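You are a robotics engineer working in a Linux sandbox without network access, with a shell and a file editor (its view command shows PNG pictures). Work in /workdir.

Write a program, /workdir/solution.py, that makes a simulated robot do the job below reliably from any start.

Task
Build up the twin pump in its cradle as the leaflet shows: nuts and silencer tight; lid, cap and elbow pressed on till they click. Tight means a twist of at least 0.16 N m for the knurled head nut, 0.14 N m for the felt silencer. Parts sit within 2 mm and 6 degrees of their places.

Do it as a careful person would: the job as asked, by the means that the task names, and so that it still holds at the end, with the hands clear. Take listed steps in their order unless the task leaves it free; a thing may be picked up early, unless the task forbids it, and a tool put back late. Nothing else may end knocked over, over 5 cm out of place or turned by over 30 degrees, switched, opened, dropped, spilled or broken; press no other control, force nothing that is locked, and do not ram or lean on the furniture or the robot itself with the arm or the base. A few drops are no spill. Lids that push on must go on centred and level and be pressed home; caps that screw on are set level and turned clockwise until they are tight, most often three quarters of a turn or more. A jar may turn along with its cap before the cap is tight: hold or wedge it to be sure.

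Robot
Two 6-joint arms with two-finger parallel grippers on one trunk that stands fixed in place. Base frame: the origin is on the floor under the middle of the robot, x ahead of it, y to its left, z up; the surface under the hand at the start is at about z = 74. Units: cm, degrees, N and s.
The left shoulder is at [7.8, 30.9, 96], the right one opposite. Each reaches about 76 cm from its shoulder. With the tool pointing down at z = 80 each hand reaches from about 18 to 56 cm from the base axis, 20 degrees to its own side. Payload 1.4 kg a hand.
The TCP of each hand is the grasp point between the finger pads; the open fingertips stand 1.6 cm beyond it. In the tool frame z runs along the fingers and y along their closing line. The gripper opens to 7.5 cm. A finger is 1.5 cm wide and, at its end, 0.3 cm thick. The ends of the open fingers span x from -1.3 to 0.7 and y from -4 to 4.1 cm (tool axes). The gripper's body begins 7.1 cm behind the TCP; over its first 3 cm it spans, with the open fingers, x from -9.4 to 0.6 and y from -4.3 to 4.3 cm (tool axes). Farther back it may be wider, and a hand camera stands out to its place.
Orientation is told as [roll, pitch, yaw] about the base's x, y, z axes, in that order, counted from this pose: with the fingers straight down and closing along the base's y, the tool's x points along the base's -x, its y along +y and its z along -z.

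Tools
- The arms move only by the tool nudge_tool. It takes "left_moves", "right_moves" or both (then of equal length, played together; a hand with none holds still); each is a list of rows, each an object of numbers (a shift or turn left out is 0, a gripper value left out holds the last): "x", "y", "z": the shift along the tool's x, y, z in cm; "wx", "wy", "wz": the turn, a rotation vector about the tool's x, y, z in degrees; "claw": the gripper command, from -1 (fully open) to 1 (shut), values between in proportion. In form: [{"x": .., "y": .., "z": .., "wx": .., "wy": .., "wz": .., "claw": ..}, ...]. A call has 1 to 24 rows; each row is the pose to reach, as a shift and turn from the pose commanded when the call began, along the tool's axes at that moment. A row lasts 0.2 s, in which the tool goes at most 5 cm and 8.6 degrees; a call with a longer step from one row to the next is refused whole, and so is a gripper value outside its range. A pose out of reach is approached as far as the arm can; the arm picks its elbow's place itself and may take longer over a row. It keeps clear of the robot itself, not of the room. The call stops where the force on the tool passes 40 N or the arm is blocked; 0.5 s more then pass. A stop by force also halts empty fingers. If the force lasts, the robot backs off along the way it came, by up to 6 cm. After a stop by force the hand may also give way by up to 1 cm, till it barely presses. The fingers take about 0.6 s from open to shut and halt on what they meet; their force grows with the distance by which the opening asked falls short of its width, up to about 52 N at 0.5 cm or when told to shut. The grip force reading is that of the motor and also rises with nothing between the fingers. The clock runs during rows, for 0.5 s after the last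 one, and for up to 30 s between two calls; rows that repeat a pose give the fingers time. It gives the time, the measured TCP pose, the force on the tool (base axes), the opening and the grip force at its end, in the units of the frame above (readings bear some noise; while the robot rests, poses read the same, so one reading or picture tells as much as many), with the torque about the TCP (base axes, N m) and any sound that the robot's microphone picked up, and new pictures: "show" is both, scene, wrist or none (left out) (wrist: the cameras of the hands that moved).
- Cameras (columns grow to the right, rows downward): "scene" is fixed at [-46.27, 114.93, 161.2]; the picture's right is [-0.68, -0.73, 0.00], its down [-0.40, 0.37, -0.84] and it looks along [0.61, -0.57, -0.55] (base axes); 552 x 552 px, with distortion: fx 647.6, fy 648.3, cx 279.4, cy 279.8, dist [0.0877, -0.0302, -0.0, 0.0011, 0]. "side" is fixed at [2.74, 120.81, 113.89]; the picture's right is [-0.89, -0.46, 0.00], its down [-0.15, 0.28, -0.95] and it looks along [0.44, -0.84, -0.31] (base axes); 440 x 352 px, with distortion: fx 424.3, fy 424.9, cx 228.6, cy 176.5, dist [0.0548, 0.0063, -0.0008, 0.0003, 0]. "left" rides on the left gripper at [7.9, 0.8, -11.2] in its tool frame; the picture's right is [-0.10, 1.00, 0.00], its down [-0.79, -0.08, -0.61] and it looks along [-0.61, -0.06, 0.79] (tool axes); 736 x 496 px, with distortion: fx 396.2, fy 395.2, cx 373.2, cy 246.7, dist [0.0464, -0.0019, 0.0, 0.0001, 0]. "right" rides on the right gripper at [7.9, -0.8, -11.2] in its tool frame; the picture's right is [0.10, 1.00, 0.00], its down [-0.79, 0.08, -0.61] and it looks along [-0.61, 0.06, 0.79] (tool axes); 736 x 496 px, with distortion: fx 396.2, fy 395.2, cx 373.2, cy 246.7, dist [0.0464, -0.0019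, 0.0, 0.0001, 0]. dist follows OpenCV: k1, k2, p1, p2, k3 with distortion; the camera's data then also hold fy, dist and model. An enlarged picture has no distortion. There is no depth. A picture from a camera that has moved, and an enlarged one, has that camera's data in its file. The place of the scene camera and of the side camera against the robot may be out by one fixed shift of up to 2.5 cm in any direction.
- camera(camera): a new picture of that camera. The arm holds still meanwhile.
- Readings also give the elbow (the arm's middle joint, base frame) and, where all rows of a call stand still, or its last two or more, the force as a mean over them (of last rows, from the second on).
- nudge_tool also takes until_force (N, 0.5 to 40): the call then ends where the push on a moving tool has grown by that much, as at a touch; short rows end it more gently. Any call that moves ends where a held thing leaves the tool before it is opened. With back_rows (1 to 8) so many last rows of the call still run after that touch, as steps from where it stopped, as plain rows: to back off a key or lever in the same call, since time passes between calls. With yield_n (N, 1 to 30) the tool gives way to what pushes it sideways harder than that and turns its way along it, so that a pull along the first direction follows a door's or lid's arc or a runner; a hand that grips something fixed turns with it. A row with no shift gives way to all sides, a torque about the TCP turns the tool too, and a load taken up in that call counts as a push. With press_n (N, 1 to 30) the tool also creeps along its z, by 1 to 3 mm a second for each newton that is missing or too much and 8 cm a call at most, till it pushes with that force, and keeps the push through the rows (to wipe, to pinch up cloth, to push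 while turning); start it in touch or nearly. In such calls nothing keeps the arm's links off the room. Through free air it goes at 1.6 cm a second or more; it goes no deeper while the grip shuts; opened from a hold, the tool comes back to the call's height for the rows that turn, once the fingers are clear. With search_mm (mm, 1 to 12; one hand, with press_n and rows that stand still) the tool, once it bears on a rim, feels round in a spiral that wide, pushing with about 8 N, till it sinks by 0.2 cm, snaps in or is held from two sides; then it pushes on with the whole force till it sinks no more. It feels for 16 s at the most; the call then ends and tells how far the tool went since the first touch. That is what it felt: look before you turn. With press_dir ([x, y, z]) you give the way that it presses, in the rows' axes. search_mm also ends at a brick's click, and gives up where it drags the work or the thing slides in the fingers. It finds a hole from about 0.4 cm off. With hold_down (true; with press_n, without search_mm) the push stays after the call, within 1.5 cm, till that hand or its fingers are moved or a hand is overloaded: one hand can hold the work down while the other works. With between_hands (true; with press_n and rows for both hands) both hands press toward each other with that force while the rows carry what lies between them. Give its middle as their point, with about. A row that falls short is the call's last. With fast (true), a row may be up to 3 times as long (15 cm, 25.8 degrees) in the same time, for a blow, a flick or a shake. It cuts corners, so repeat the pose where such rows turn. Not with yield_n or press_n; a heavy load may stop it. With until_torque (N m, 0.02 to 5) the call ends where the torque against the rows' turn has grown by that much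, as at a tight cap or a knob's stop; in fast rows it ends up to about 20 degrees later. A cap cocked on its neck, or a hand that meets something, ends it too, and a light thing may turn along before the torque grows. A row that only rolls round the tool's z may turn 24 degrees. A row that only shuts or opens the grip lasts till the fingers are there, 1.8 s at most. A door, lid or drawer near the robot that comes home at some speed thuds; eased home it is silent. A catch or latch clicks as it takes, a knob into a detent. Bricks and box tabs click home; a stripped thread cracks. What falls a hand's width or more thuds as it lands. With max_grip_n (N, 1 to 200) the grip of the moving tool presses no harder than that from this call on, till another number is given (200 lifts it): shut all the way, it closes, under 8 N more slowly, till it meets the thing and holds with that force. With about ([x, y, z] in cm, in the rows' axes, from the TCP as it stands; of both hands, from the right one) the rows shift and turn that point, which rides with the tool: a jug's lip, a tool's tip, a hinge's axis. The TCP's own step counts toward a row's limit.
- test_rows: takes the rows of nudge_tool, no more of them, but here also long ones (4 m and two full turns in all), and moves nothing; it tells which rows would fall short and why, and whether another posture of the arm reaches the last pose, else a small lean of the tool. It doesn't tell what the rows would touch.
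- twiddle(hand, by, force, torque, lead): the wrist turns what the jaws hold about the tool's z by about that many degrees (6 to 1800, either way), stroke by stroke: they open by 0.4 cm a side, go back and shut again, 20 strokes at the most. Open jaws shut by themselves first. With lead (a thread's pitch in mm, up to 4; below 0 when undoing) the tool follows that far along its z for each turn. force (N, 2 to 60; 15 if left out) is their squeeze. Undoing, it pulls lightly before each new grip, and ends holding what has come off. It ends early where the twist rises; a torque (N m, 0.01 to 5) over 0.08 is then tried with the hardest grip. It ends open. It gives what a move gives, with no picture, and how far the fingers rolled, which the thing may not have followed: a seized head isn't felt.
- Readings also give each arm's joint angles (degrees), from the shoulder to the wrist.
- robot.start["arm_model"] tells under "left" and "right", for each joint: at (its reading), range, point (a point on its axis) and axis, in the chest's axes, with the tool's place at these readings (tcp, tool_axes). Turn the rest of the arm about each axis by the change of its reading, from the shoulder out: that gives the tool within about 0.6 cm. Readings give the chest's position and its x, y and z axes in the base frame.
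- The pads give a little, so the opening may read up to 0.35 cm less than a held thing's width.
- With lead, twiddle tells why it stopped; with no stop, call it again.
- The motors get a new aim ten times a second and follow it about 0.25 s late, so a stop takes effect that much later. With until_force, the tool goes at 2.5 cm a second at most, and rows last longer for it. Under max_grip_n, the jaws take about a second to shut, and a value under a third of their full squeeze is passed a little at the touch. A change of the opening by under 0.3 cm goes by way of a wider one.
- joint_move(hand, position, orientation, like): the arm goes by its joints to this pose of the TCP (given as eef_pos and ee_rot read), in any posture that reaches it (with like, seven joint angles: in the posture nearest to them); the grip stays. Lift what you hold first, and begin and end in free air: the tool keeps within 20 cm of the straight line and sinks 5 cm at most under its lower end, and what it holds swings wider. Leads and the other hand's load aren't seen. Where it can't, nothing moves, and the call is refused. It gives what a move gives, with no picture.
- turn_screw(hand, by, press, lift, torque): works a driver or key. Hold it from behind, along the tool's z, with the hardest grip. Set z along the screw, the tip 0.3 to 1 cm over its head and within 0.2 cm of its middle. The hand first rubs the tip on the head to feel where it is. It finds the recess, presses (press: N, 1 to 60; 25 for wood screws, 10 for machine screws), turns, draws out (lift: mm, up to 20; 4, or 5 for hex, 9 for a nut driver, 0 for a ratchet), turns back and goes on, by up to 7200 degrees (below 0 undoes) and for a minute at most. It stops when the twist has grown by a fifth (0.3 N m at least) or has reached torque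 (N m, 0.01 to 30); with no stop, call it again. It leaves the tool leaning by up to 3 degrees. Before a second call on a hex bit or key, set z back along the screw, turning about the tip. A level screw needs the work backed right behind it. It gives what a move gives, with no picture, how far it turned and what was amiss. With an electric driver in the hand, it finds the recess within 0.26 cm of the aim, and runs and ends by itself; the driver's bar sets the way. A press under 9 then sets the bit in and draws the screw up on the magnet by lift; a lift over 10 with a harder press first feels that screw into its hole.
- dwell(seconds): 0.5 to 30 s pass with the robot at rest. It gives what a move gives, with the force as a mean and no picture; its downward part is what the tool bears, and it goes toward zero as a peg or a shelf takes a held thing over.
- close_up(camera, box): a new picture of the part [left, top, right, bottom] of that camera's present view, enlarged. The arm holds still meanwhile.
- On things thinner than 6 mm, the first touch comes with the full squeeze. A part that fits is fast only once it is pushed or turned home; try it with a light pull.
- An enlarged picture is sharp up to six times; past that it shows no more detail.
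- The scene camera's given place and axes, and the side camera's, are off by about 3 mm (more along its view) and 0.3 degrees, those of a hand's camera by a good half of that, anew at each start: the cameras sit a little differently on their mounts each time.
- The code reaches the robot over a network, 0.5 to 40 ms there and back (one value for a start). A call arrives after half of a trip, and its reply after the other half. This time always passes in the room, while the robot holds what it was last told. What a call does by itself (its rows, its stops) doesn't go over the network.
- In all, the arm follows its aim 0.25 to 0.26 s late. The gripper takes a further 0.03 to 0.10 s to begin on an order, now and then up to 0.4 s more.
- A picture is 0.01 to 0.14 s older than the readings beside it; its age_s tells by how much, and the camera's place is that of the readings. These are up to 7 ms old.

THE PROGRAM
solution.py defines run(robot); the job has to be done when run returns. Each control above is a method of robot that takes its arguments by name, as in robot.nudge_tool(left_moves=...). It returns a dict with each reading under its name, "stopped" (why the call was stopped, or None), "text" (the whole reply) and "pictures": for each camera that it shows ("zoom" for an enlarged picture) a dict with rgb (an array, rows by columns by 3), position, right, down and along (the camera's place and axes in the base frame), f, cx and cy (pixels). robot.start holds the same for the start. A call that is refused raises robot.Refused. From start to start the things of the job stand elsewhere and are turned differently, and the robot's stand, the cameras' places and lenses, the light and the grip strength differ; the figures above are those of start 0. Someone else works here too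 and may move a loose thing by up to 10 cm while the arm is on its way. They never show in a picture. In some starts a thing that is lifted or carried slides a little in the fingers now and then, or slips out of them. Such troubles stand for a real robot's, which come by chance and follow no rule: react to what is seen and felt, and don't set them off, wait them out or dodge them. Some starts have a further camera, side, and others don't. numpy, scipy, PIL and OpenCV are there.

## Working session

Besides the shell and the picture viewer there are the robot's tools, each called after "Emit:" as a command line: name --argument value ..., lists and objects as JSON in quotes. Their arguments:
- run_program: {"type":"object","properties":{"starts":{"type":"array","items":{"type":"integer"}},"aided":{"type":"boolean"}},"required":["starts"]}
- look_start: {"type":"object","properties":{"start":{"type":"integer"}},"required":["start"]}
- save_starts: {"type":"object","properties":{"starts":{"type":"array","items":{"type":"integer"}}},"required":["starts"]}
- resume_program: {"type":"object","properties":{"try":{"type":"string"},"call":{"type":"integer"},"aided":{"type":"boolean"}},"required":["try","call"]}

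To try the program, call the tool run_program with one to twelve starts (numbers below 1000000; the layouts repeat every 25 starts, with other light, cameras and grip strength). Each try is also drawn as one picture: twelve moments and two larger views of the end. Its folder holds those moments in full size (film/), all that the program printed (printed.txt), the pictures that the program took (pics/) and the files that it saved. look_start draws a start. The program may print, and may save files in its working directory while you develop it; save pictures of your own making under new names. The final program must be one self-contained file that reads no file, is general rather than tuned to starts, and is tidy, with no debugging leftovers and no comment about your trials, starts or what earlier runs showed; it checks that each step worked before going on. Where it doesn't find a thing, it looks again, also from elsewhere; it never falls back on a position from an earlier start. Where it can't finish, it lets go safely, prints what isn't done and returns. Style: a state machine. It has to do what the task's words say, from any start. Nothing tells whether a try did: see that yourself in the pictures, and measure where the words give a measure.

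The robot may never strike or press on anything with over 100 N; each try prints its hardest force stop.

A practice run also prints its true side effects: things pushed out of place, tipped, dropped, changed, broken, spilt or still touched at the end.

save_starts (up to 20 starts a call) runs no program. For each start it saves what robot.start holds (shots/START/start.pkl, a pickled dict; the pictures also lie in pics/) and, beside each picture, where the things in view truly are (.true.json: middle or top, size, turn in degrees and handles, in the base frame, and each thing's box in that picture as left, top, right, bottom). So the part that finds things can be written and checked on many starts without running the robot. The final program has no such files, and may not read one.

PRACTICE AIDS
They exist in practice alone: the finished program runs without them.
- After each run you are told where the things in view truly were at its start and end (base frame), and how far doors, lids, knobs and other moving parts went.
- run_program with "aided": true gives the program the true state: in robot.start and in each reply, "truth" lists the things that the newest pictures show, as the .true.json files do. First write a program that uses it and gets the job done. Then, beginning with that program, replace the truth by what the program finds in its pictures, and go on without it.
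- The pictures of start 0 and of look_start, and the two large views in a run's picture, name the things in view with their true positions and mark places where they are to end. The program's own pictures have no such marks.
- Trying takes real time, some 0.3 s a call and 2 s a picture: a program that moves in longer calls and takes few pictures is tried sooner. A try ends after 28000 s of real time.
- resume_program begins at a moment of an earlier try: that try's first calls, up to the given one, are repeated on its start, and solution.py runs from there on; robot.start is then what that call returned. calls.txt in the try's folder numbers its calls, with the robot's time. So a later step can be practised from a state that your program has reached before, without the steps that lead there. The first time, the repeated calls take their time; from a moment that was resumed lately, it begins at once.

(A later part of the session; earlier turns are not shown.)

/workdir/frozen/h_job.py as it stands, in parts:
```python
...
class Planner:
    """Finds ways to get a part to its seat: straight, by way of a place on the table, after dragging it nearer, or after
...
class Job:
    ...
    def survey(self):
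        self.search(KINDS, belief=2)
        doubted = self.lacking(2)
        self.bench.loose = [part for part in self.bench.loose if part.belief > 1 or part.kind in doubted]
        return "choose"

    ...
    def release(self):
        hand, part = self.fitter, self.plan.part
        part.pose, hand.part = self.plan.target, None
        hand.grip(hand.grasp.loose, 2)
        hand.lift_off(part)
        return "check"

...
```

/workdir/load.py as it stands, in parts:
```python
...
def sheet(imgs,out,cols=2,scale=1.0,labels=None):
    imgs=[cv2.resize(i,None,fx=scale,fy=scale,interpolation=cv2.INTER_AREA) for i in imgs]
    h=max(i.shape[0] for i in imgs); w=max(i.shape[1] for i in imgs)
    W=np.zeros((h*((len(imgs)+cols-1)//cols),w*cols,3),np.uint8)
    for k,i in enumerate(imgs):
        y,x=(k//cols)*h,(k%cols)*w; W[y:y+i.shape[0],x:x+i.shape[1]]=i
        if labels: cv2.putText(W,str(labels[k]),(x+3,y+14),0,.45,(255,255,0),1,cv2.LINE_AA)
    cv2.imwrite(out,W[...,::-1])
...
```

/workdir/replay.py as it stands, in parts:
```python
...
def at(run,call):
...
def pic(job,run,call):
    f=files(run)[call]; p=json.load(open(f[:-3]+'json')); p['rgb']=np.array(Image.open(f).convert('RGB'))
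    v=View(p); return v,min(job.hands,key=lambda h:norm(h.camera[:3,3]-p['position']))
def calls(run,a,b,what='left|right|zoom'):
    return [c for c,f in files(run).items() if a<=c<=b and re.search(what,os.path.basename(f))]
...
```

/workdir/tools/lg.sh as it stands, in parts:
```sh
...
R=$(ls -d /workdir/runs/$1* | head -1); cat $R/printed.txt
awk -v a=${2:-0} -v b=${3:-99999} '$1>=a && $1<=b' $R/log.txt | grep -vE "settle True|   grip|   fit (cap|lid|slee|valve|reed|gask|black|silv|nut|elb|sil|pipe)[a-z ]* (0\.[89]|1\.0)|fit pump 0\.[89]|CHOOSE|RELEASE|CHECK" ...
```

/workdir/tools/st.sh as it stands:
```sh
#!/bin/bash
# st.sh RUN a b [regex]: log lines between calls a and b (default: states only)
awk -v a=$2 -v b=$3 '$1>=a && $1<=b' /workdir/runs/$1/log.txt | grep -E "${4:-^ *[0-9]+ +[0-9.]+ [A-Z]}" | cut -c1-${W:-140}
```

Emit:
run_program --starts '[185,190,175,176,177,178,179,180,181,182,183,184]' --aided true

```text
start 185: the program ran to its end; ended at 227 s after 143 calls; force stops 0; side effects: none; picture: runs/033_start185/film.png
truly, at the start (base frame, cm): twin cylinder sleeve middle [56.8, 59.5, 75.6], turned -133.0 degrees; pegged valve plate middle [56.3, 27.7, 74.8], turned 133.0 degrees; reed valve middle [29.6, 44.8, 74.4], turned 56.0 degrees; head gasket middle [35.5, 68.0, 75.8], turned -90.0 degrees; black intake head middle [50.7, 74.6, 75.1], turned 179.0 degrees; twin cylinder sleeve middle [52.0, 14.6, 75.6], turned 4.0 degrees; pegged valve plate middle [37.1, 1.8, 74.8], turned -48.0 degrees; reed valve middle [19.2, 5.4, 74.4], turned -163.0 degrees; head gasket middle [52.0, -16.0, 75.8], turned -90.0 degrees; silver outlet head middle [41.2, -26.7, 75.1], turned -150.0 degrees; copper link pipe middle [24.0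, 26.0, 76.4], turned -90.0 degrees; twin pump capacitor middle [59.4, 51.6, 77.6], turned -144.0 degrees; knurled head nut middle [59.1, 37.1, 74.7], turned -160.0 degrees; knurled head nut middle [47.2, 60.4, 74.7], turned 117.0 degrees; knurled head nut middle [31.0, -14.1, 74.7], turned 140.0 degrees; knurled head nut middle [53.4, -24.6, 74.7], turned 127.0 degrees
truly, at the end (base frame, cm): twin cylinder sleeve middle [56.8, 59.5, 75.6], turned -133.0 degrees; pegged valve plate middle [56.3, 27.7, 74.8], turned 133.0 degrees; reed valve middle [29.6, 44.8, 74.4], turned 56.0 degrees; head gasket middle [35.5, 68.0, 75.8], turned -90.0 degrees; black intake head middle [50.7, 74.6, 75.1], turned 179.0 degrees; twin cylinder sleeve middle [52.0, 14.6, 75.6], turned 4.0 degrees; pegged valve plate middle [37.1, 1.8, 74.8], turned -48.0 degrees; reed valve middle [38.0, 9.8, 74.4], turned -130.0 degrees; head gasket middle [52.0, -16.0, 75.8], turned -90.0 degrees; silver outlet head middle [41.2, -26.7, 75.1], turned -150.0 degrees; copper link pipe middle [24.0, 26.0, 76.4], turned -90.0 degrees; twin pump capacitor middle [59.4, 51.6, 77.6], turned -144.0 degrees; knurled head nut middle [59.1, 37.1, 74.7], turned -160.0 degrees; knurled head nut middle [47.2, 60.4, 74.7], turned 117.0 degrees; knurled head nut middle [31.0, -14.1, 74.7], turned 140.0 degrees; knurled head nut middle [53.4, -24.6, 74.7], turned 127.0 degrees
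fitted 0 pump [37.65 26.09 74.28]
fitted 0 pump [37.6  26.09 74.27]
END reed valve insert

start 190: the program ran to its end; ended at 301 s after 185 calls; force stops 0; side effects: none; picture: runs/033_start190/film.png
truly, at the start (base frame, cm): twin cylinder sleeve middle [59.3, 38.9, 75.6], turned -158.0 degrees; pegged valve plate middle [56.6, 25.7, 74.8], turned -173.0 degrees; reed valve middle [50.1, 5.4, 74.4], turned -166.0 degrees; head gasket middle [40.5, 63.0, 75.8], turned -90.0 degrees; black intake head middle [69.6, 53.3, 75.1], turned 2.0 degrees; twin cylinder sleeve middle [62.0, 6.4, 75.6], turned -79.0 degrees; pegged valve plate middle [29.0, 3.6, 74.8], turned -12.0 degrees; reed valve middle [27.5, -23.2, 74.4], turned -60.0 degrees; head gasket middle [57.0, -21.0, 75.8], turned -90.0 degrees; silver outlet head middle [53.8, -7.2, 75.1], turned 164.0 degrees; copper link pipe middle [29.0, 21.0, 76.4], turned -90.0 degrees; twin pump capacitor middle [64.7, 29.5, 77.6], turned -66.0 degrees; knurled head nut middle [42.5, 38.6, 74.7], turned -84.0 degrees; knurled head nut middle [33.0, 35.1, 74.7], turned 90.0 degrees; knurled head nut middle [36.7, -3.2, 74.7], turned 0.0 degrees; knurled head nut middle [44.8, -15.0, 74.7], turned -166.0 degrees
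truly, at the end (base frame, cm): twin cylinder sleeve middle [59.3, 38.9, 75.6], turned -158.0 degrees; pegged valve plate middle [56.6, 25.7, 74.8], turned -173.0 degrees; reed valve middle [50.1, 5.4, 74.4], turned -166.0 degrees; head gasket middle [40.5, 63.0, 75.8], turned -90.0 degrees; black intake head middle [69.6, 53.3, 75.1], turned 2.0 degrees; twin cylinder sleeve middle [62.0, 6.4, 75.6], turned -79.0 degrees; pegged valve plate middle [29.0, 3.6, 74.8], turned -12.0 degrees; reed valve middle [27.5, -23.2, 74.4], turned -60.0 degrees; head gasket middle [57.0, -21.0, 75.8], turned -90.0 degrees; silver outlet head middle [53.8, -7.2, 75.1], turned 164.0 degrees; copper link pipe middle [29.0, 21.0, 76.4], turned -90.0 degrees; twin pump capacitor middle [64.7, 29.5, 77.6], turned -66.0 degrees; knurled head nut middle [42.5, 38.6, 74.7], turned -84.0 degrees; knurled head nut middle [33.0, 35.1, 74.7], turned 90.0 degrees; knurled head nut middle [36.7, -3.2, 74.7], turned 0.0 degrees; knurled head nut middle [44.8, -15.0, 74.7], turned -166.0 degrees
fitted 0 pump [42.78 21.35 74.28]
fitted 0 pump [42.7  21.35 74.22]
END elbow insert
fitted 0 pump [42.7  21.36 74.24]
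END elbow insert
fitted 0 pump [42.71 21.37 74.27]
END elbow insert

start 175: the program ran to its end; ended at 287 s after 188 calls; force stops 0; side effects: none; picture: runs/033_start175/film.png
truly, at the start (base frame, cm): twin cylinder sleeve middle [56.2, 54.7, 75.6], turned 103.0 degrees; pegged valve plate middle [58.3, 40.6, 74.8], turned 69.0 degrees; reed valve middle [26.2, 67.3, 74.4], turned 17.0 degrees; head gasket middle [35.5, 68.0, 75.8], turned -90.0 degrees; black intake head middle [33.5, 46.3, 75.1], turned -164.0 degrees; twin cylinder sleeve middle [25.5, -6.5, 75.6], turned -122.0 degrees; pegged valve plate middle [45.1, -6.6, 74.8], turned -75.0 degrees; reed valve middle [31.5, 8.5, 74.4], turned -76.0 degrees; head gasket middle [52.0, -16.0, 75.8], turned -90.0 degrees; silver outlet head middle [31.9, -27.3, 75.1], turned 65.0 degrees; copper link pipe middle [24.0, 26.0, 76.4], turned -90.0 degrees; twin pump capacitor middle [61.6, 28.7, 77.6], turned -36.0 degrees; knurled head nut middle [57.2, 48.7, 74.7], turned 30.0 degrees; knurled head nut middle [59.3, 75.6, 74.7], turned -131.0 degrees; knurled head nut middle [50.9, 13.6, 74.7], turned 96.0 degrees; knurled head nut middle [36.6, -16.9, 74.7], turned 35.0 degrees
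truly, at the end (base frame, cm): twin cylinder sleeve middle [56.2, 54.7, 75.6], turned 103.0 degrees; pegged valve plate middle [58.3, 40.6, 74.8], turned 69.0 degrees; reed valve middle [26.2, 67.3, 74.4], turned 17.0 degrees; head gasket middle [35.5, 68.0, 75.8], turned -90.0 degrees; black intake head middle [33.5, 46.3, 75.1], turned -164.0 degrees; twin cylinder sleeve middle [25.5, -6.5, 75.6], turned -122.0 degrees; pegged valve plate middle [45.1, -6.6, 74.8], turned -75.0 degrees; reed valve middle [31.5, 8.5, 74.4], turned -76.0 degrees; head gasket middle [52.0, -16.0, 75.8], turned -90.0 degrees; silver outlet head middle [31.9, -27.3, 75.1], turned 65.0 degrees; copper link pipe middle [24.0, 26.0, 76.4], turned -90.0 degrees; twin pump capacitor middle [61.6, 28.7, 77.6], turned -36.0 degrees; knurled head nut middle [57.2, 48.7, 74.7], turned 30.0 degrees; knurled head nut middle [59.3, 75.6, 74.7], turned -131.0 degrees; knurled head nut middle [50.9, 13.6, 74.7], turned 96.0 degrees; knurled head nut middle [36.6, -16.9, 74.7], turned 35.0 degrees
fitted 0 pump [39.14 25.88 74.27]
fitted 0 pump [39.16 25.85 74.29]
END elbow insert
fitted 0 pump [39.15 25.83 74.29]
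END elbow insert
fitted 0 pump [39.15 25.82 74.29]
END elbow insert

start 176: the program ran to its end; ended at 256 s after 162 calls; force stops 0; side effects: none; picture: runs/033_start176/film.png
truly, at the start (base frame, cm): twin cylinder sleeve middle [27.2, 52.3, 75.6], turned -96.0 degrees; pegged valve plate middle [42.8, 60.3, 74.8], turned -50.0 degrees; reed valve middle [55.3, 63.8, 74.4], turned -93.0 degrees; head gasket middle [40.5, 73.0, 75.8], turned -90.0 degrees; black intake head middle [64.3, 55.6, 75.1], turned -94.0 degrees; twin cylinder sleeve middle [49.2, 8.7, 75.6], turned 58.0 degrees; pegged valve plate middle [39.0, 11.7, 74.8], turned 13.0 degrees; reed valve middle [61.7, 20.9, 74.4], turned -109.0 degrees; head gasket middle [57.0, -11.0, 75.8], turned -90.0 degrees; silver outlet head middle [31.5, -6.4, 75.1], turned -24.0 degrees; copper link pipe middle [29.0, 31.0, 76.4], turned -90.0 degrees; twin pump capacitor middle [28.1, 73.3, 77.6], turned -70.0 degrees; knurled head nut middle [53.8, 37.4, 74.7], turned 66.0 degrees; knurled head nut middle [54.7, 70.2, 74.7], turned 128.0 degrees; knurled head nut middle [43.2, -24.8, 74.7], turned -86.0 degrees; knurled head nut middle [52.1, -21.6, 74.7], turned 115.0 degrees
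truly, at the end (base frame, cm): twin cylinder sleeve middle [27.2, 52.3, 75.6], turned -96.0 degrees; pegged valve plate middle [42.8, 60.3, 74.8], turned -50.0 degrees; reed valve middle [55.3, 63.8, 74.4], turned -93.0 degrees; head gasket middle [40.5, 73.0, 75.8], turned -90.0 degrees; black intake head middle [64.3, 55.6, 75.1], turned -94.0 degrees; twin cylinder sleeve middle [49.2, 8.7, 75.6], turned 58.0 degrees; pegged valve plate middle [39.0, 11.7, 74.8], turned 13.0 degrees; reed valve middle [61.7, 20.9, 74.4], turned -109.0 degrees; head gasket middle [57.0, -11.0, 75.8], turned -90.0 degrees; silver outlet head middle [31.5, -6.4, 75.1], turned -24.0 degrees; copper link pipe middle [29.0, 31.0, 76.4], turned -90.0 degrees; twin pump capacitor middle [28.1, 73.3, 77.6], turned -70.0 degrees; knurled head nut middle [53.8, 37.4, 74.7], turned 66.0 degrees; knurled head nut middle [54.7, 70.2, 74.7], turned 128.0 degrees; knurled head nut middle [43.2, -24.8, 74.7], turned -86.0 degrees; knurled head nut middle [52.1, -21.6, 74.7], turned 115.0 degrees
fitted 0 pump [42.73 31.29 74.28]
fitted 0 pump [42.72 31.29 74.27]
END elbow insert
fitted 0 pump [42.66 31.33 74.28]
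END elbow insert
fitted 0 pump [42.64 31.31 74.27]
END elbow insert

start 177: the program ran to its end; ended at 151 s after 66 calls; force stops 0; side effects: none; picture: runs/033_start177/film.png
truly, at the start (base frame, cm): twin cylinder sleeve middle [60.2, 43.5, 75.6], turned 71.0 degrees; pegged valve plate middle [61.8, 26.3, 74.8], turned 43.0 degrees; reed valve middle [24.1, 63.9, 74.4], turned 94.0 degrees; head gasket middle [40.5, 63.0, 75.8], turned -90.0 degrees; black intake head middle [49.4, 49.6, 75.1], turned 129.0 degrees; twin cylinder sleeve middle [60.7, 11.4, 75.6], turned -19.0 degrees; pegged valve plate middle [41.0, 2.5, 74.8], turned -96.0 degrees; reed valve middle [26.6, 7.2, 74.4], turned 57.0 degrees; head gasket middle [57.0, -21.0, 75.8], turned -90.0 degrees; silver outlet head middle [26.8, -19.9, 75.1], turned 62.0 degrees; copper link pipe middle [29.0, 21.0, 76.4], turned -90.0 degrees; twin pump capacitor middle [63.1, 62.2, 77.6], turned 97.0 degrees; knurled head nut middle [31.8, 34.2, 74.7], turned 147.0 degrees; knurled head nut middle [54.1, 60.6, 74.7], turned 68.0 degrees; knurled head nut middle [57.6, 0.5, 74.7], turned -123.0 degrees; knurled head nut middle [47.7, -6.4, 74.7], turned 75.0 degrees
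truly, at the end (base frame, cm): twin cylinder sleeve middle [60.2, 43.5, 75.6], turned 71.0 degrees; pegged valve plate middle [61.8, 26.3, 74.8], turned 43.0 degrees; reed valve middle [24.1, 63.9, 74.4], turned 94.0 degrees; head gasket middle [40.5, 63.0, 75.8], turned -90.0 degrees; black intake head middle [49.4, 49.6, 75.1], turned 129.0 degrees; twin cylinder sleeve middle [60.7, 11.4, 75.6], turned -19.0 degrees; pegged valve plate middle [41.0, 2.5, 74.8], turned -96.0 degrees; reed valve middle [26.6, 7.2, 74.4], turned 57.0 degrees; head gasket middle [57.0, -21.0, 75.8], turned -90.0 degrees; silver outlet head middle [26.8, -19.9, 75.1], turned 62.0 degrees; copper link pipe middle [29.0, 21.0, 76.4], turned -90.0 degrees; twin pump capacitor middle [63.1, 62.2, 77.6], turned 97.0 degrees; knurled head nut middle [31.8, 34.2, 74.7], turned 147.0 degrees; knurled head nut middle [54.1, 60.6, 74.7], turned 68.0 degrees; knurled head nut middle [57.6, 0.5, 74.7], turned -123.0 degrees; knurled head nut middle [47.7, -6.4, 74.7], turned 75.0 degrees
fitted 0 pump [43.38 20.87 74.28]

start 178: the program ran to its end; ended at 380 s after 225 calls; force stops 0; side effects: none; picture: runs/033_start178/film.png
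truly, at the start (base frame, cm): twin cylinder sleeve middle [23.7, 45.1, 75.6], turned 41.0 degrees; pegged valve plate middle [65.3, 19.3, 74.8], turned 98.0 degrees; reed valve middle [31.2, 39.3, 74.4], turned 47.0 degrees; head gasket middle [40.5, 63.0, 75.8], turned -90.0 degrees; black intake head middle [73.4, 57.4, 75.1], turned -47.0 degrees; twin cylinder sleeve middle [56.2, 27.8, 75.6], turned -170.0 degrees; pegged valve plate middle [35.4, -1.4, 74.8], turned 111.0 degrees; reed valve middle [32.8, 9.2, 74.4], turned 90.0 degrees; head gasket middle [57.0, -21.0, 75.8], turned -90.0 degrees; silver outlet head middle [33.9, -29.9, 75.1], turned -137.0 degrees; copper link pipe middle [29.0, 21.0, 76.4], turned -90.0 degrees; twin pump capacitor middle [65.4, 48.3, 77.6], turned -7.0 degrees; knurled head nut middle [37.5, 41.0, 74.7], turned 122.0 degrees; knurled head nut middle [52.9, 60.8, 74.7], turned -148.0 degrees; knurled head nut middle [46.5, 1.4, 74.7], turned 110.0 degrees; knurled head nut middle [55.1, -11.1, 74.7], turned 161.0 degrees
truly, at the end (base frame, cm): twin cylinder sleeve middle [23.7, 45.1, 75.6], turned 41.0 degrees; pegged valve plate middle [65.3, 19.3, 74.8], turned 98.0 degrees; reed valve middle [31.2, 39.3, 74.4], turned 47.0 degrees; head gasket middle [40.5, 63.0, 75.8], turned -90.0 degrees; black intake head middle [73.4, 57.4, 75.1], turned -47.0 degrees; twin cylinder sleeve middle [56.2, 27.8, 75.6], turned -170.0 degrees; pegged valve plate middle [35.4, -1.4, 74.8], turned 111.0 degrees; reed valve middle [32.8, 9.2, 74.4], turned 90.0 degrees; head gasket middle [57.0, -21.0, 75.8], turned -90.0 degrees; silver outlet head middle [33.9, -29.9, 75.1], turned -137.0 degrees; copper link pipe middle [29.0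, 21.0, 76.4], turned -90.0 degrees; twin pump capacitor middle [65.4, 48.3, 77.6], turned -7.0 degrees; knurled head nut middle [37.5, 41.0, 74.7], turned 122.0 degrees; knurled head nut middle [52.9, 60.8, 74.7], turned -148.0 degrees; knurled head nut middle [55.1, -11.1, 74.7], turned 161.0 degrees; felt silencer middle [45.6, 39.7, 76.8], turned -115.0 degrees
fitted 0 pump [43.43 20.79 74.27]
take: the elbow is no longer there
fitted 0 pump [43.52 20.71 74.21]
END elbow insert
fitted 0 pump [43.57 20.7  74.21]
END elbow insert
fitted 0 pump [43.57 20.7  74.21]
END elbow insert

start 179: the program ran to its end; ended at 137 s after 64 calls; force stops 0; side effects: none; picture: runs/033_start179/film.png
truly, at the start (base frame, cm): twin cylinder sleeve middle [50.2, 72.6, 75.6], turned -46.0 degrees; pegged valve plate middle [42.4, 39.4, 74.8], turned -164.0 degrees; reed valve middle [52.4, 34.9, 74.4], turned -16.0 degrees; head gasket middle [40.6, 62.9, 75.8], turned -88.0 degrees; black intake head middle [56.7, 62.6, 75.1], turned 93.0 degrees; twin cylinder sleeve middle [40.1, 3.4, 75.6], turned -1.0 degrees; pegged valve plate middle [48.9, 3.6, 74.8], turned -95.0 degrees; reed valve middle [24.9, -18.3, 74.4], turned -35.0 degrees; head gasket middle [57.0, -21.0, 75.8], turned -90.0 degrees; silver outlet head middle [49.9, -9.3, 75.1], turned -41.0 degrees; copper link pipe middle [29.0, 21.0, 76.4], turned -90.0 degrees; twin pump capacitor middle [38.2, 54.2, 77.6], turned 82.0 degrees; knurled head nut middle [64.0, 28.9, 74.7], turned 43.0 degrees; knurled head nut middle [30.9, 36.8, 74.7], turned 120.0 degrees; knurled head nut middle [64.6, -2.6, 74.7], turned 93.0 degrees; knurled head nut middle [61.8, 23.5, 74.7], turned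 -139.0 degrees
truly, at the end (base frame, cm): twin cylinder sleeve middle [50.2, 72.6, 75.6], turned -46.0 degrees; pegged valve plate middle [42.4, 39.4, 74.8], turned -164.0 degrees; reed valve middle [52.4, 34.9, 74.4], turned -16.0 degrees; head gasket middle [40.6, 62.9, 75.8], turned -88.0 degrees; black intake head middle [56.7, 62.6, 75.1], turned 93.0 degrees; twin cylinder sleeve middle [40.1, 3.4, 75.6], turned -1.0 degrees; pegged valve plate middle [48.9, 3.6, 74.8], turned -95.0 degrees; reed valve middle [24.9, -18.3, 74.4], turned -35.0 degrees; head gasket middle [57.0, -21.0, 75.8], turned -90.0 degrees; silver outlet head middle [49.9, -9.3, 75.1], turned -41.0 degrees; copper link pipe middle [29.0, 21.0, 76.4], turned -90.0 degrees; twin pump capacitor middle [38.2, 54.2, 77.6], turned 82.0 degrees; knurled head nut middle [64.0, 28.9, 74.7], turned 43.0 degrees; knurled head nut middle [30.9, 36.8, 74.7], turned 120.0 degrees; knurled head nut middle [64.6, -2.6, 74.7], turned 93.0 degrees; knurled head nut middle [61.8, 23.5, 74.7], turned -139.0 degrees
fitted 0 pump [42.25 21.27 74.3 ]

start 180: the program ran to its end; ended at 244 s after 158 calls; force stops 0; side effects: none; picture: runs/033_start180/film.png
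truly, at the start (base frame, cm): twin cylinder sleeve middle [59.7, 52.6, 75.6], turned 50.0 degrees; pegged valve plate middle [41.5, 60.7, 74.8], turned -96.0 degrees; reed valve middle [29.4, 46.4, 74.4], turned -42.0 degrees; head gasket middle [40.5, 73.0, 75.8], turned -90.0 degrees; black intake head middle [56.1, 76.8, 75.1], turned -71.0 degrees; twin cylinder sleeve middle [42.5, -3.3, 75.6], turned 96.0 degrees; pegged valve plate middle [30.7, -2.3, 74.8], turned 28.0 degrees; reed valve middle [55.8, 25.8, 74.4], turned 5.0 degrees; head gasket middle [57.0, -11.0, 75.8], turned -90.0 degrees; silver outlet head middle [56.7, -1.5, 75.1], turned 98.0 degrees; copper link pipe middle [29.0, 31.0, 76.4], turned -90.0 degrees; twin pump capacitor middle [52.9, 44.0, 77.6], turned -4.0 degrees; knurled head nut middle [23.1, 39.3, 74.7], turned 130.0 degrees; knurled head nut middle [54.5, 31.8, 74.7], turned 87.0 degrees; knurled head nut middle [33.8, 26.1, 74.7], turned -167.0 degrees; knurled head nut middle [44.2, -11.5, 74.7], turned 178.0 degrees
truly, at the end (base frame, cm): twin cylinder sleeve middle [59.7, 52.6, 75.6], turned 50.0 degrees; pegged valve plate middle [41.5, 60.7, 74.8], turned -96.0 degrees; reed valve middle [29.4, 46.4, 74.4], turned -42.0 degrees; head gasket middle [40.5, 73.0, 75.8], turned -90.0 degrees; black intake head middle [56.1, 76.8, 75.1], turned -71.0 degrees; twin cylinder sleeve middle [42.5, -3.3, 75.6], turned 96.0 degrees; pegged valve plate middle [30.7, -2.3, 74.8], turned 28.0 degrees; reed valve middle [55.8, 25.8, 74.4], turned 5.0 degrees; head gasket middle [57.0, -11.0, 75.8], turned -90.0 degrees; silver outlet head middle [56.7, -1.5, 75.1], turned 98.0 degrees; copper link pipe middle [29.0, 31.0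, 76.4], turned -90.0 degrees; twin pump capacitor middle [52.9, 44.0, 77.6], turned -4.0 degrees; knurled head nut middle [23.1, 39.3, 74.7], turned 130.0 degrees; knurled head nut middle [54.5, 31.8, 74.7], turned 87.0 degrees; knurled head nut middle [33.8, 26.1, 74.7], turned -167.0 degrees; knurled head nut middle [44.2, -11.5, 74.7], turned 178.0 degrees
fitted 0 pump [43.84 30.73 74.28]
fitted 0 pump [43.82 30.79 74.29]
END elbow insert
fitted 0 pump [43.81 30.84 74.32]
END elbow insert
fitted 0 pump [43.8  30.85 74.34]
END elbow insert

start 181: the program ran to its end; ended at 456 s after 291 calls; force stops 0; side effects: none; picture: runs/033_start181/film.png
truly, at the start (base frame, cm): twin cylinder sleeve middle [30.4, 34.6, 75.6], turned 161.0 degrees; pegged valve plate middle [70.1, 45.1, 74.8], turned 144.0 degrees; reed valve middle [51.8, 12.5, 74.4], turned 2.0 degrees; head gasket middle [40.4, 62.9, 75.8], turned -91.0 degrees; black intake head middle [71.8, 63.2, 75.1], turned -62.0 degrees; twin cylinder sleeve middle [65.5, 26.4, 75.6], turned 95.0 degrees; pegged valve plate middle [36.5, -19.3, 74.8], turned 162.0 degrees; reed valve middle [49.4, -30.6, 74.4], turned 138.0 degrees; head gasket middle [57.0, -21.0, 75.8], turned -90.0 degrees; silver outlet head middle [42.6, -2.3, 75.1], turned 110.0 degrees; copper link pipe middle [29.0, 21.0, 76.4], turned -90.0 degrees; twin pump capacitor middle [35.7, 56.3, 77.6], turned -117.0 degrees; knurled head nut middle [49.0, 41.5, 74.7], turned 25.0 degrees; knurled head nut middle [52.0, 70.9, 74.7], turned -121.0 degrees; knurled head nut middle [51.0, -6.9, 74.7], turned -93.0 degrees; knurled head nut middle [32.9, 4.9, 74.7], turned 51.0 degrees
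truly, at the end (base frame, cm): twin cylinder sleeve middle [30.4, 34.6, 75.6], turned 161.0 degrees; pegged valve plate middle [70.1, 45.1, 74.8], turned 144.0 degrees; reed valve middle [51.8, 13.2, 74.4], turned 9.0 degrees; head gasket middle [40.4, 62.9, 75.8], turned -91.0 degrees; black intake head middle [71.8, 63.2, 75.1], turned -62.0 degrees; twin cylinder sleeve middle [65.5, 26.4, 75.6], turned 95.0 degrees; pegged valve plate middle [36.5, -19.3, 74.8], turned 162.0 degrees; reed valve middle [49.4, -30.6, 74.4], turned 138.0 degrees; head gasket middle [57.0, -21.0, 75.8], turned -90.0 degrees; silver outlet head middle [42.6, -2.3, 75.1], turned 110.0 degrees; copper link pipe middle [29.0, 21.0, 76.4], turned -90.0 degrees; twin pump capacitor middle [35.7, 56.3, 77.6], turned -117.0 degrees; knurled head nut middle [49.0, 41.5, 74.7], turned 25.0 degrees; knurled head nut middle [52.0, 70.9, 74.7], turned -121.0 degrees; knurled head nut middle [51.0, -6.9, 74.7], turned -93.0 degrees; knurled head nut middle [32.9, 4.9, 74.7], turned 51.0 degrees
fitted 0 pump [42.29 21.07 74.31]
take: the fingers missed the elbow
take: the elbow is no longer there
fitted 0 pump [42.36 20.98 74.16]
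END elbow insert
fitted 0 pump [42.36 20.96 74.16]
END elbow insert
fitted 0 pump [42.37 20.94 74.16]
END elbow insert

start 182: the program ran to its end; ended at 120 s after 60 calls; force stops 0; side effects: none; picture: runs/033_start182/film.png
truly, at the start (base frame, cm): twin cylinder sleeve middle [57.5, 40.1, 75.6], turned 168.0 degrees; pegged valve plate middle [37.6, 54.0, 74.8], turned -83.0 degrees; reed valve middle [64.4, 43.2, 74.4], turned 40.0 degrees; head gasket middle [40.5, 63.0, 75.8], turned -90.0 degrees; black intake head middle [56.2, 62.5, 75.1], turned -112.0 degrees; twin cylinder sleeve middle [69.0, 32.6, 75.6], turned -149.0 degrees; pegged valve plate middle [66.1, 16.4, 74.8], turned -123.0 degrees; reed valve middle [54.6, 6.8, 74.4], turned 121.0 degrees; head gasket middle [56.7, -21.0, 75.8], turned -92.0 degrees; silver outlet head middle [38.4, -16.8, 75.1], turned -5.0 degrees; copper link pipe middle [29.0, 21.0, 76.4], turned -90.0 degrees; twin pump capacitor middle [48.2, 71.5, 77.6], turned 145.0 degrees; knurled head nut middle [27.7, 45.7, 74.7], turned 4.0 degrees; knurled head nut middle [50.0, 45.9, 74.7], turned 87.0 degrees; knurled head nut middle [23.2, -20.2, 74.7], turned -39.0 degrees; knurled head nut middle [63.5, -5.1, 74.7], turned 112.0 degrees
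truly, at the end (base frame, cm): twin cylinder sleeve middle [57.5, 40.1, 75.6], turned 168.0 degrees; pegged valve plate middle [37.6, 54.0, 74.8], turned -83.0 degrees; reed valve middle [64.4, 43.2, 74.4], turned 40.0 degrees; head gasket middle [40.5, 63.0, 75.8], turned -90.0 degrees; black intake head middle [56.2, 62.5, 75.1], turned -112.0 degrees; twin cylinder sleeve middle [69.0, 32.6, 75.6], turned -149.0 degrees; pegged valve plate middle [66.1, 16.4, 74.8], turned -123.0 degrees; reed valve middle [54.6, 6.8, 74.4], turned 121.0 degrees; head gasket middle [56.7, -21.0, 75.8], turned -92.0 degrees; silver outlet head middle [38.4, -16.8, 75.1], turned -5.0 degrees; copper link pipe middle [29.0, 21.0, 76.4], turned -90.0 degrees; twin pump capacitor middle [48.2, 71.5, 77.6], turned 145.0 degrees; knurled head nut middle [27.7, 45.7, 74.7], turned 4.0 degrees; knurled head nut middle [50.0, 45.9, 74.7], turned 87.0 degrees; knurled head nut middle [23.2, -20.2, 74.7], turned -39.0 degrees; knurled head nut middle [63.5, -5.1, 74.7], turned 112.0 degrees
fitted 0 pump [43.   21.2  74.28]

start 183: the program ran to its end; ended at 191 s after 92 calls; force stops 0; side effects: none; picture: runs/033_start183/film.png
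truly, at the start (base frame, cm): twin cylinder sleeve middle [52.2, -7.8, 75.6], turned -137.0 degrees; pegged valve plate middle [40.6, -8.2, 74.8], turned 153.0 degrees; reed valve middle [31.0, -0.1, 74.4], turned -32.0 degrees; head gasket middle [40.5, 13.0, 75.8], turned -90.0 degrees; black intake head middle [73.3, -8.4, 75.1], turned 26.0 degrees; twin cylinder sleeve middle [22.3, -70.5, 75.6], turned -163.0 degrees; pegged valve plate middle [37.4, -49.1, 74.8], turned -20.0 degrees; reed valve middle [45.7, -54.0, 74.4], turned 73.0 degrees; head gasket middle [57.0, -71.0, 75.8], turned -90.0 degrees; silver outlet head middle [56.4, -49.8, 75.1], turned 28.0 degrees; copper link pipe middle [29.0, -29.0, 76.4], turned -90.0 degrees; twin pump capacitor middle [64.4, -9.5, 77.6], turned 99.0 degrees; knurled head nut middle [54.8, 6.9, 74.7], turned 78.0 degrees; knurled head nut middle [61.0, 21.4, 74.7], turned 151.0 degrees; knurled head nut middle [44.4, -77.8, 74.7], turned 63.0 degrees; knurled head nut middle [27.4, -47.0, 74.7], turned 9.0 degrees
truly, at the end (base frame, cm): twin cylinder sleeve middle [52.2, -7.8, 75.6], turned -137.0 degrees; pegged valve plate middle [40.6, -8.2, 74.8], turned 153.0 degrees; reed valve middle [31.0, -0.1, 74.4], turned -32.0 degrees; head gasket middle [40.5, 13.0, 75.8], turned -90.0 degrees; black intake head middle [73.3, -8.4, 75.1], turned 26.0 degrees; twin cylinder sleeve middle [22.3, -70.5, 75.6], turned -163.0 degrees; pegged valve plate middle [37.4, -49.1, 74.8], turned -20.0 degrees; reed valve middle [45.7, -54.0, 74.4], turned 73.0 degrees; head gasket middle [57.0, -71.0, 75.8], turned -90.0 degrees; silver outlet head middle [56.4, -49.8, 75.1], turned 28.0 degrees; copper link pipe middle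 [29.0, -29.0, 76.4], turned -90.0 degrees; twin pump capacitor middle [64.4, -9.5, 77.6], turned 99.0 degrees; knurled head nut middle [54.8, 6.9, 74.7], turned 78.0 degrees; knurled head nut middle [61.0, 21.4, 74.7], turned 151.0 degrees; knurled head nut middle [44.4, -77.8, 74.7], turned 63.0 degrees; knurled head nut middle [27.4, -47.0, 74.7], turned 9.0 degrees
fitted 0 pump [ 43.56 -28.58  74.3 ]

start 184: the program ran to its end; ended at 174 s after 83 calls; force stops 0; side effects: none; picture: runs/033_start184/film.png
truly, at the start (base frame, cm): twin cylinder sleeve middle [56.5, 38.0, 75.6], turned 141.0 degrees; pegged valve plate middle [68.2, 32.0, 74.8], turned -21.0 degrees; reed valve middle [33.1, 14.3, 74.4], turned 110.0 degrees; head gasket middle [40.5, 63.0, 75.8], turned -90.0 degrees; black intake head middle [58.4, 60.1, 75.1], turned 30.0 degrees; twin cylinder sleeve middle [52.8, -5.6, 75.6], turned -167.0 degrees; pegged valve plate middle [57.5, 4.8, 74.8], turned 159.0 degrees; reed valve middle [36.4, -28.8, 74.4], turned 132.0 degrees; head gasket middle [57.0, -21.0, 75.8], turned -90.0 degrees; silver outlet head middle [37.2, 0.2, 75.1], turned 167.0 degrees; copper link pipe middle [29.0, 21.0, 76.4], turned -90.0 degrees; twin pump capacitor middle [58.9, 69.3, 77.6], turned -18.0 degrees; knurled head nut middle [25.7, 46.7, 74.7], turned -179.0 degrees; knurled head nut middle [47.5, 75.8, 74.7], turned 155.0 degrees; knurled head nut middle [38.7, -11.2, 74.7], turned 141.0 degrees; knurled head nut middle [24.6, -27.0, 74.7], turned 82.0 degrees
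truly, at the end (base frame, cm): twin cylinder sleeve middle [56.5, 38.0, 75.6], turned 141.0 degrees; pegged valve plate middle [68.2, 32.0, 74.8], turned -21.0 degrees; reed valve middle [33.1, 14.3, 74.4], turned 110.0 degrees; head gasket middle [40.5, 63.0, 75.8], turned -90.0 degrees; black intake head middle [58.4, 60.1, 75.1], turned 30.0 degrees; twin cylinder sleeve middle [52.8, -5.6, 75.6], turned -167.0 degrees; pegged valve plate middle [57.5, 4.8, 74.8], turned 159.0 degrees; reed valve middle [36.4, -28.8, 74.4], turned 132.0 degrees; head gasket middle [57.0, -21.0, 75.8], turned -90.0 degrees; silver outlet head middle [37.2, 0.2, 75.1], turned 167.0 degrees; copper link pipe middle [29.0, 21.0, 76.4], turned -90.0 degrees; twin pump capacitor middle [58.9, 69.3, 77.6], turned -18.0 degrees; knurled head nut middle [25.7, 46.7, 74.7], turned -179.0 degrees; knurled head nut middle [47.5, 75.8, 74.7], turned 155.0 degrees; knurled head nut middle [38.7, -11.2, 74.7], turned 141.0 degrees; knurled head nut middle [24.6, -27.0, 74.7], turned 82.0 degrees
fitted 0 pump [42.5  21.05 74.3 ]
```

```bash
cd /workdir
for r in 185 190 175 176 178 180 181; do echo == $r; W=170 tools/st.sh 033_start$r 50 999 '^ *[0-9]+ +[0-9.]+ (APP|TROU|END|STAND)|see ' | sed -E 's/ +/ /g; s/cpu [0-9]+//; s/APPROACH elbow//' | cut -d' ' -f2,4- | grep -v END; done
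```

```text
== 185
59 APPROACH reed valve left reed valve at [19. 5.5] tilt 45 cost 18.9 -> drag [ 1.8 -6.8] dip 0.6 
78 see None [18.85 5.13 74. ] 107.97 tips [17.06 8.03 74.55]
80 see None [19.04 4.46 74. ] 107.97 tips [17.3 7.19 74.57]
82 APPROACH reed valve right reed valve at [19. 4.5] tilt -10 cost 3.4 -> [23.5 0.1] 
89 see None [19.18 4.45 74. ] -74.47 tips [19.22 4.3 75.95]
112 APPROACH reed valve left reed valve at [23.5 -0.1] tilt 0 cost 0.5 -> seat 
== 190
62  left elbow at [33.3 21.2] tilt -35 cost 4.8 -> [25.5 39.4] 
94  left elbow at [25.5 39.3] tilt 10 cost 0.8 -> seat 
125  left elbow at [41.6 5.3] tilt 10 cost 0.5 -> seat 
154  left elbow at [43.4 5.3] tilt 10 cost 0.5 -> seat 
== 175
65  left elbow at [55.4 28.1] tilt 15 cost 2.7 -> [47.5 43.9] 
94  left elbow at [47.2 44. ] tilt 0 cost 0.9 -> seat 
126  left elbow at [39.5 9.8] tilt 0 cost 0.7 -> seat 
156  left elbow at [39.3 10.1] tilt 0 cost 0.7 -> seat 
== 176
69  left elbow at [28. 59.3] tilt 0 cost 0.5 -> seat 
101  left elbow at [45.5 15.2] tilt 0 cost 0.4 -> seat 
131  left elbow at [45.3 15.3] tilt 0 cost 0.6 -> seat 
== 178
63  left elbow at [56.2 20.6] tilt 10 cost 3.5 -> [43.5 46.8] 
70 see False [56. 20.6 74.01] 167.13 tips [56.12 21.03 78.1 ]
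70 TROUBLE take
76  left elbow at [56. 20.6] tilt 15 cost 4.1 -> [43.5 46.8] 
80 see False [56. 20.6 74. ] 167.13 tips [54.95 20.69 83.92]
83  left elbow~3 at [56.2 21.3] tilt -10 cost 4.3 -> [21.5 8.7] 
86  left elbow at [55.8 20.5] tilt -20 cost 4.1 -> [33.5 48.7] 
117  left elbow at [33.4 48.6] tilt 10 cost 0.7 -> seat 
121 see False [33.43 48.62 74. ] 39.72 tips [33.74 48.02 83.83]
124  left elbow~1 at [34.1 47.2] tilt 25 cost 1.3 -> seat 
154  left elbow at [29.7 4.7] tilt 10 cost 0.8 -> seat 
158 see False [29.73 4.68 74. ] -99.93 tips [29.31 5.26 83.77]
161  left elbow~1 at [28.7 5.1] tilt 5 cost 2.3 -> seat 
193  left elbow at [27.6 6.6] tilt 0 cost 1.2 -> seat 
== 180
68  left elbow at [39.3 13.9] tilt 10 cost 0.5 -> seat 
99  left elbow at [43.7 14.7] tilt 10 cost 0.4 -> seat 
127  left elbow at [43.5 14.7] tilt 10 cost 0.4 -> seat 
== 181
93  left elbow at [51.4 3.3] tilt 0 cost 1.9 -> seat 
111 TROUBLE take
116  left elbow at [51.4 3. ] tilt 0 cost 3.1 -> seat 
120 see False [51.4 2.96 74. ] 173.51 tips [51.56 2.89 83.67]
120  left elbow~0 at [54.2 11.1] tilt 10 cost 11.7 -> [29.5 -3. ] 
124  left elbow~0 at [54.3 11.3] tilt 20 cost 12.1 -> [29.5 -3. ] 
130 see False [54.36 11.29 74.01] -65.35 tips [54.11 11.92 76. ]
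130 TROUBLE take
135  left elbow~0 at [54.4 11.3] tilt 25 cost 12.1 -> [31.5 -5. ] 
139  left elbow~0 at [54. 11.2] tilt 10 cost 11.3 -> [29.5 -3. ] 
172  left elbow~0 at [29.4 -2.9] tilt 51 cost 8.5 -> [23.5 3. ] 
186 STAND_UP elbow 
199  left elbow at [23.3 3.2] tilt 0 cost 0.8 -> seat 
231  left elbow at [41.6 4.8] tilt 10 cost 0.7 -> seat 
263  left elbow at [41.4 4.9] tilt 10 cost 0.6 -> seat 
```

```bash
cd /workdir && W=150 tools/st.sh 033_start181 93 131 . | sed -E 's/ +/ /g' | cut -d' ' -f2,4-;  W=150 tools/st.sh 033_start178 63 92 'fit e|see' | sed -E 's/ +/ /g' | cut -d' ' -f2,4-; ls runs/033_start178/ov runs/033_start181/ov | tr '\n' ' '; cat > scratch/b1.py <<'E'
from replay import *
ims=[]; lab=[]
for run,a,b in (('033_start181',93,101),('033_start181',127,131),('033_start178',67,82)):
  for c in calls(run,a,b):
    job=at(run,c); v,h=pic(job,run,c); ims.append(v.rgb); lab.append(run[-3:]+' %d'%c)
sheet(ims,'tmp.png',4,.4,lab)
E
./py scratch/b1.py
```

```text
93 fit pump 0.85 224 [ 0.11 -0.13 -0.08 -0.06 0.04 -0.07]
93 scan 20 sure 19 [('capacitor', [29.0, 43.0])]
93 CHOOSE elbow cpu 0
93 APPROACH elbow left elbow at [51.4 3.3] tilt 0 cost 1.9 -> seat cpu 0
95 grip 3.06 -> 3.08 0.00
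97 fit pump 0.95 81 [ 0.16 -0.14 -0.03 -0.08 -0.3 -0.21]
97 scan 19 sure 19 []
98 fit elbow 0.75 170 [-0.05 0.03 0.2 -0.49 0.7 0.85]
98 TAKE elbow cpu 1
100 fit elbow 0.75 167 [-0.04 -0.06 0.07 -0.49 0.08 -0.31]
105 settle False [-0.01 0.14 -0.17 0.29 -0.05 -0.33]
108 settle False [ 0.24 0.09 -0.03 -0.09 -0.26 0.04]
109 grip 2.06 -> 2.09 0.40
110 grip 0.00 -> 0.00 42.10
111 grip 3.06 -> 3.08 0.20
111 TROUBLE take
111 RECOVER elbow cpu 1
112 bear [0. 0. 0.] [51.39 2.91 74.75] [ 4.2 -1.8 1. ] 0
113 grip 4.28 -> 4.33 0.10
115 bear [0. 0. 0.] [ 21.85 -52.23 100.64] [ 0.3 0.8 -0.3] 0
116 grip 7.50 -> 7.48 0.00
116 CHOOSE elbow cpu 1
116 APPROACH elbow left elbow at [51.4 3. ] tilt 0 cost 3.1 -> seat cpu 2
117 grip 3.06 -> 3.09 0.00
119 fit pump 0.91 75 [ 0.23 -0.03 -0.16 -0.26 -0.07 -0.3 ]
119 scan 20 sure 20 [('elbow~0', [54.0, 11.0])]
120 fit elbow 0.03 170 [ 0. 0.07 0. -0.02 0.05 0.81]
120 see False [51.4 2.96 74. ] 173.51 tips [51.56 2.89 83.67]
120 CHOOSE elbow cpu 3
120 APPROACH elbow left elbow~0 at [54.2 11.1] tilt 10 cost 11.7 -> [29.5 -3. ] cpu 8
121 grip 4.40 -> 4.36 0.00
123 fit pump 0.94 84 [ 0.3 -0.02 -0.08 -0.15 0.17 -0.14]
123 scan 19 sure 19 [('elbow~0', [54.0, 11.0])]
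124 fit elbow~0 0.69 188 [-0.06 0.03 0.07 -3.03 -2.15 -0.94]
124 CHOOSE elbow cpu 10
124 APPROACH elbow left elbow~0 at [54.3 11.3] tilt 20 cost 12.1 -> [29.5 -3. ] cpu 17
125 grip 4.12 -> 4.12 0.10
127 fit pump 0.94 84 [ 0.31 -0.01 -0.05 -0.12 -0.01 -0.12]
127 scan 19 sure 19 [('elbow~0', [54.0, 11.0])]
128 fit elbow~0 0.72 177 [-0.15 0.08 0.08 -2.24 3.28 0.8 ]
128 TAKE elbow cpu 19
130 fit elbow~0 0.33 173 [-0.17 0.38 -0. -1.1 -0.1 -0.79]
130 see False [54.36 11.29 74.01] -65.35 tips [54.11 11.92 76. ]
130 TROUBLE take
130 RECOVER elbow cpu 19
131 bear [0. 0. 0.] [53.97 11.99 75.9 ] [-7.6 2.4 1.5] 0
68 fit elbow 0.57 156 [ 0.09 0.01 0.23 -0.03 0.24 -1.05]
70 fit elbow 0.49 57 [ 0.72 -0.39 -0.14 -0.04 -0.29 -0.31]
70 see False [56. 20.6 74.01] 167.13 tips [56.12 21.03 78.1 ]
80 fit elbow 0.15 151 [-1.76 0.66 0.07 0.02 0.18 -6.64]
80 see False [56. 20.6 74. ] 167.13 tips [54.95 20.69 83.92]
89 fit elbow 0.76 188 [ 0.1 0.02 0.06 -0.05 -0.07 -1.67]
91 fit elbow 0.82 186 [-0.01 0.02 0.08 -0.11 -0.04 -0.03]
runs/033_start178/ov: 0068_elbow.jpg 0070_elbow.jpg 0080_elbow.jpg 0121_elbow.jpg 0143_elbow.jpg 0158_elbow.jpg  runs/033_start181/ov: 0120_elbow.jpg 0130_elbow~0.jpg 0143_elbow~0.jpg 
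```

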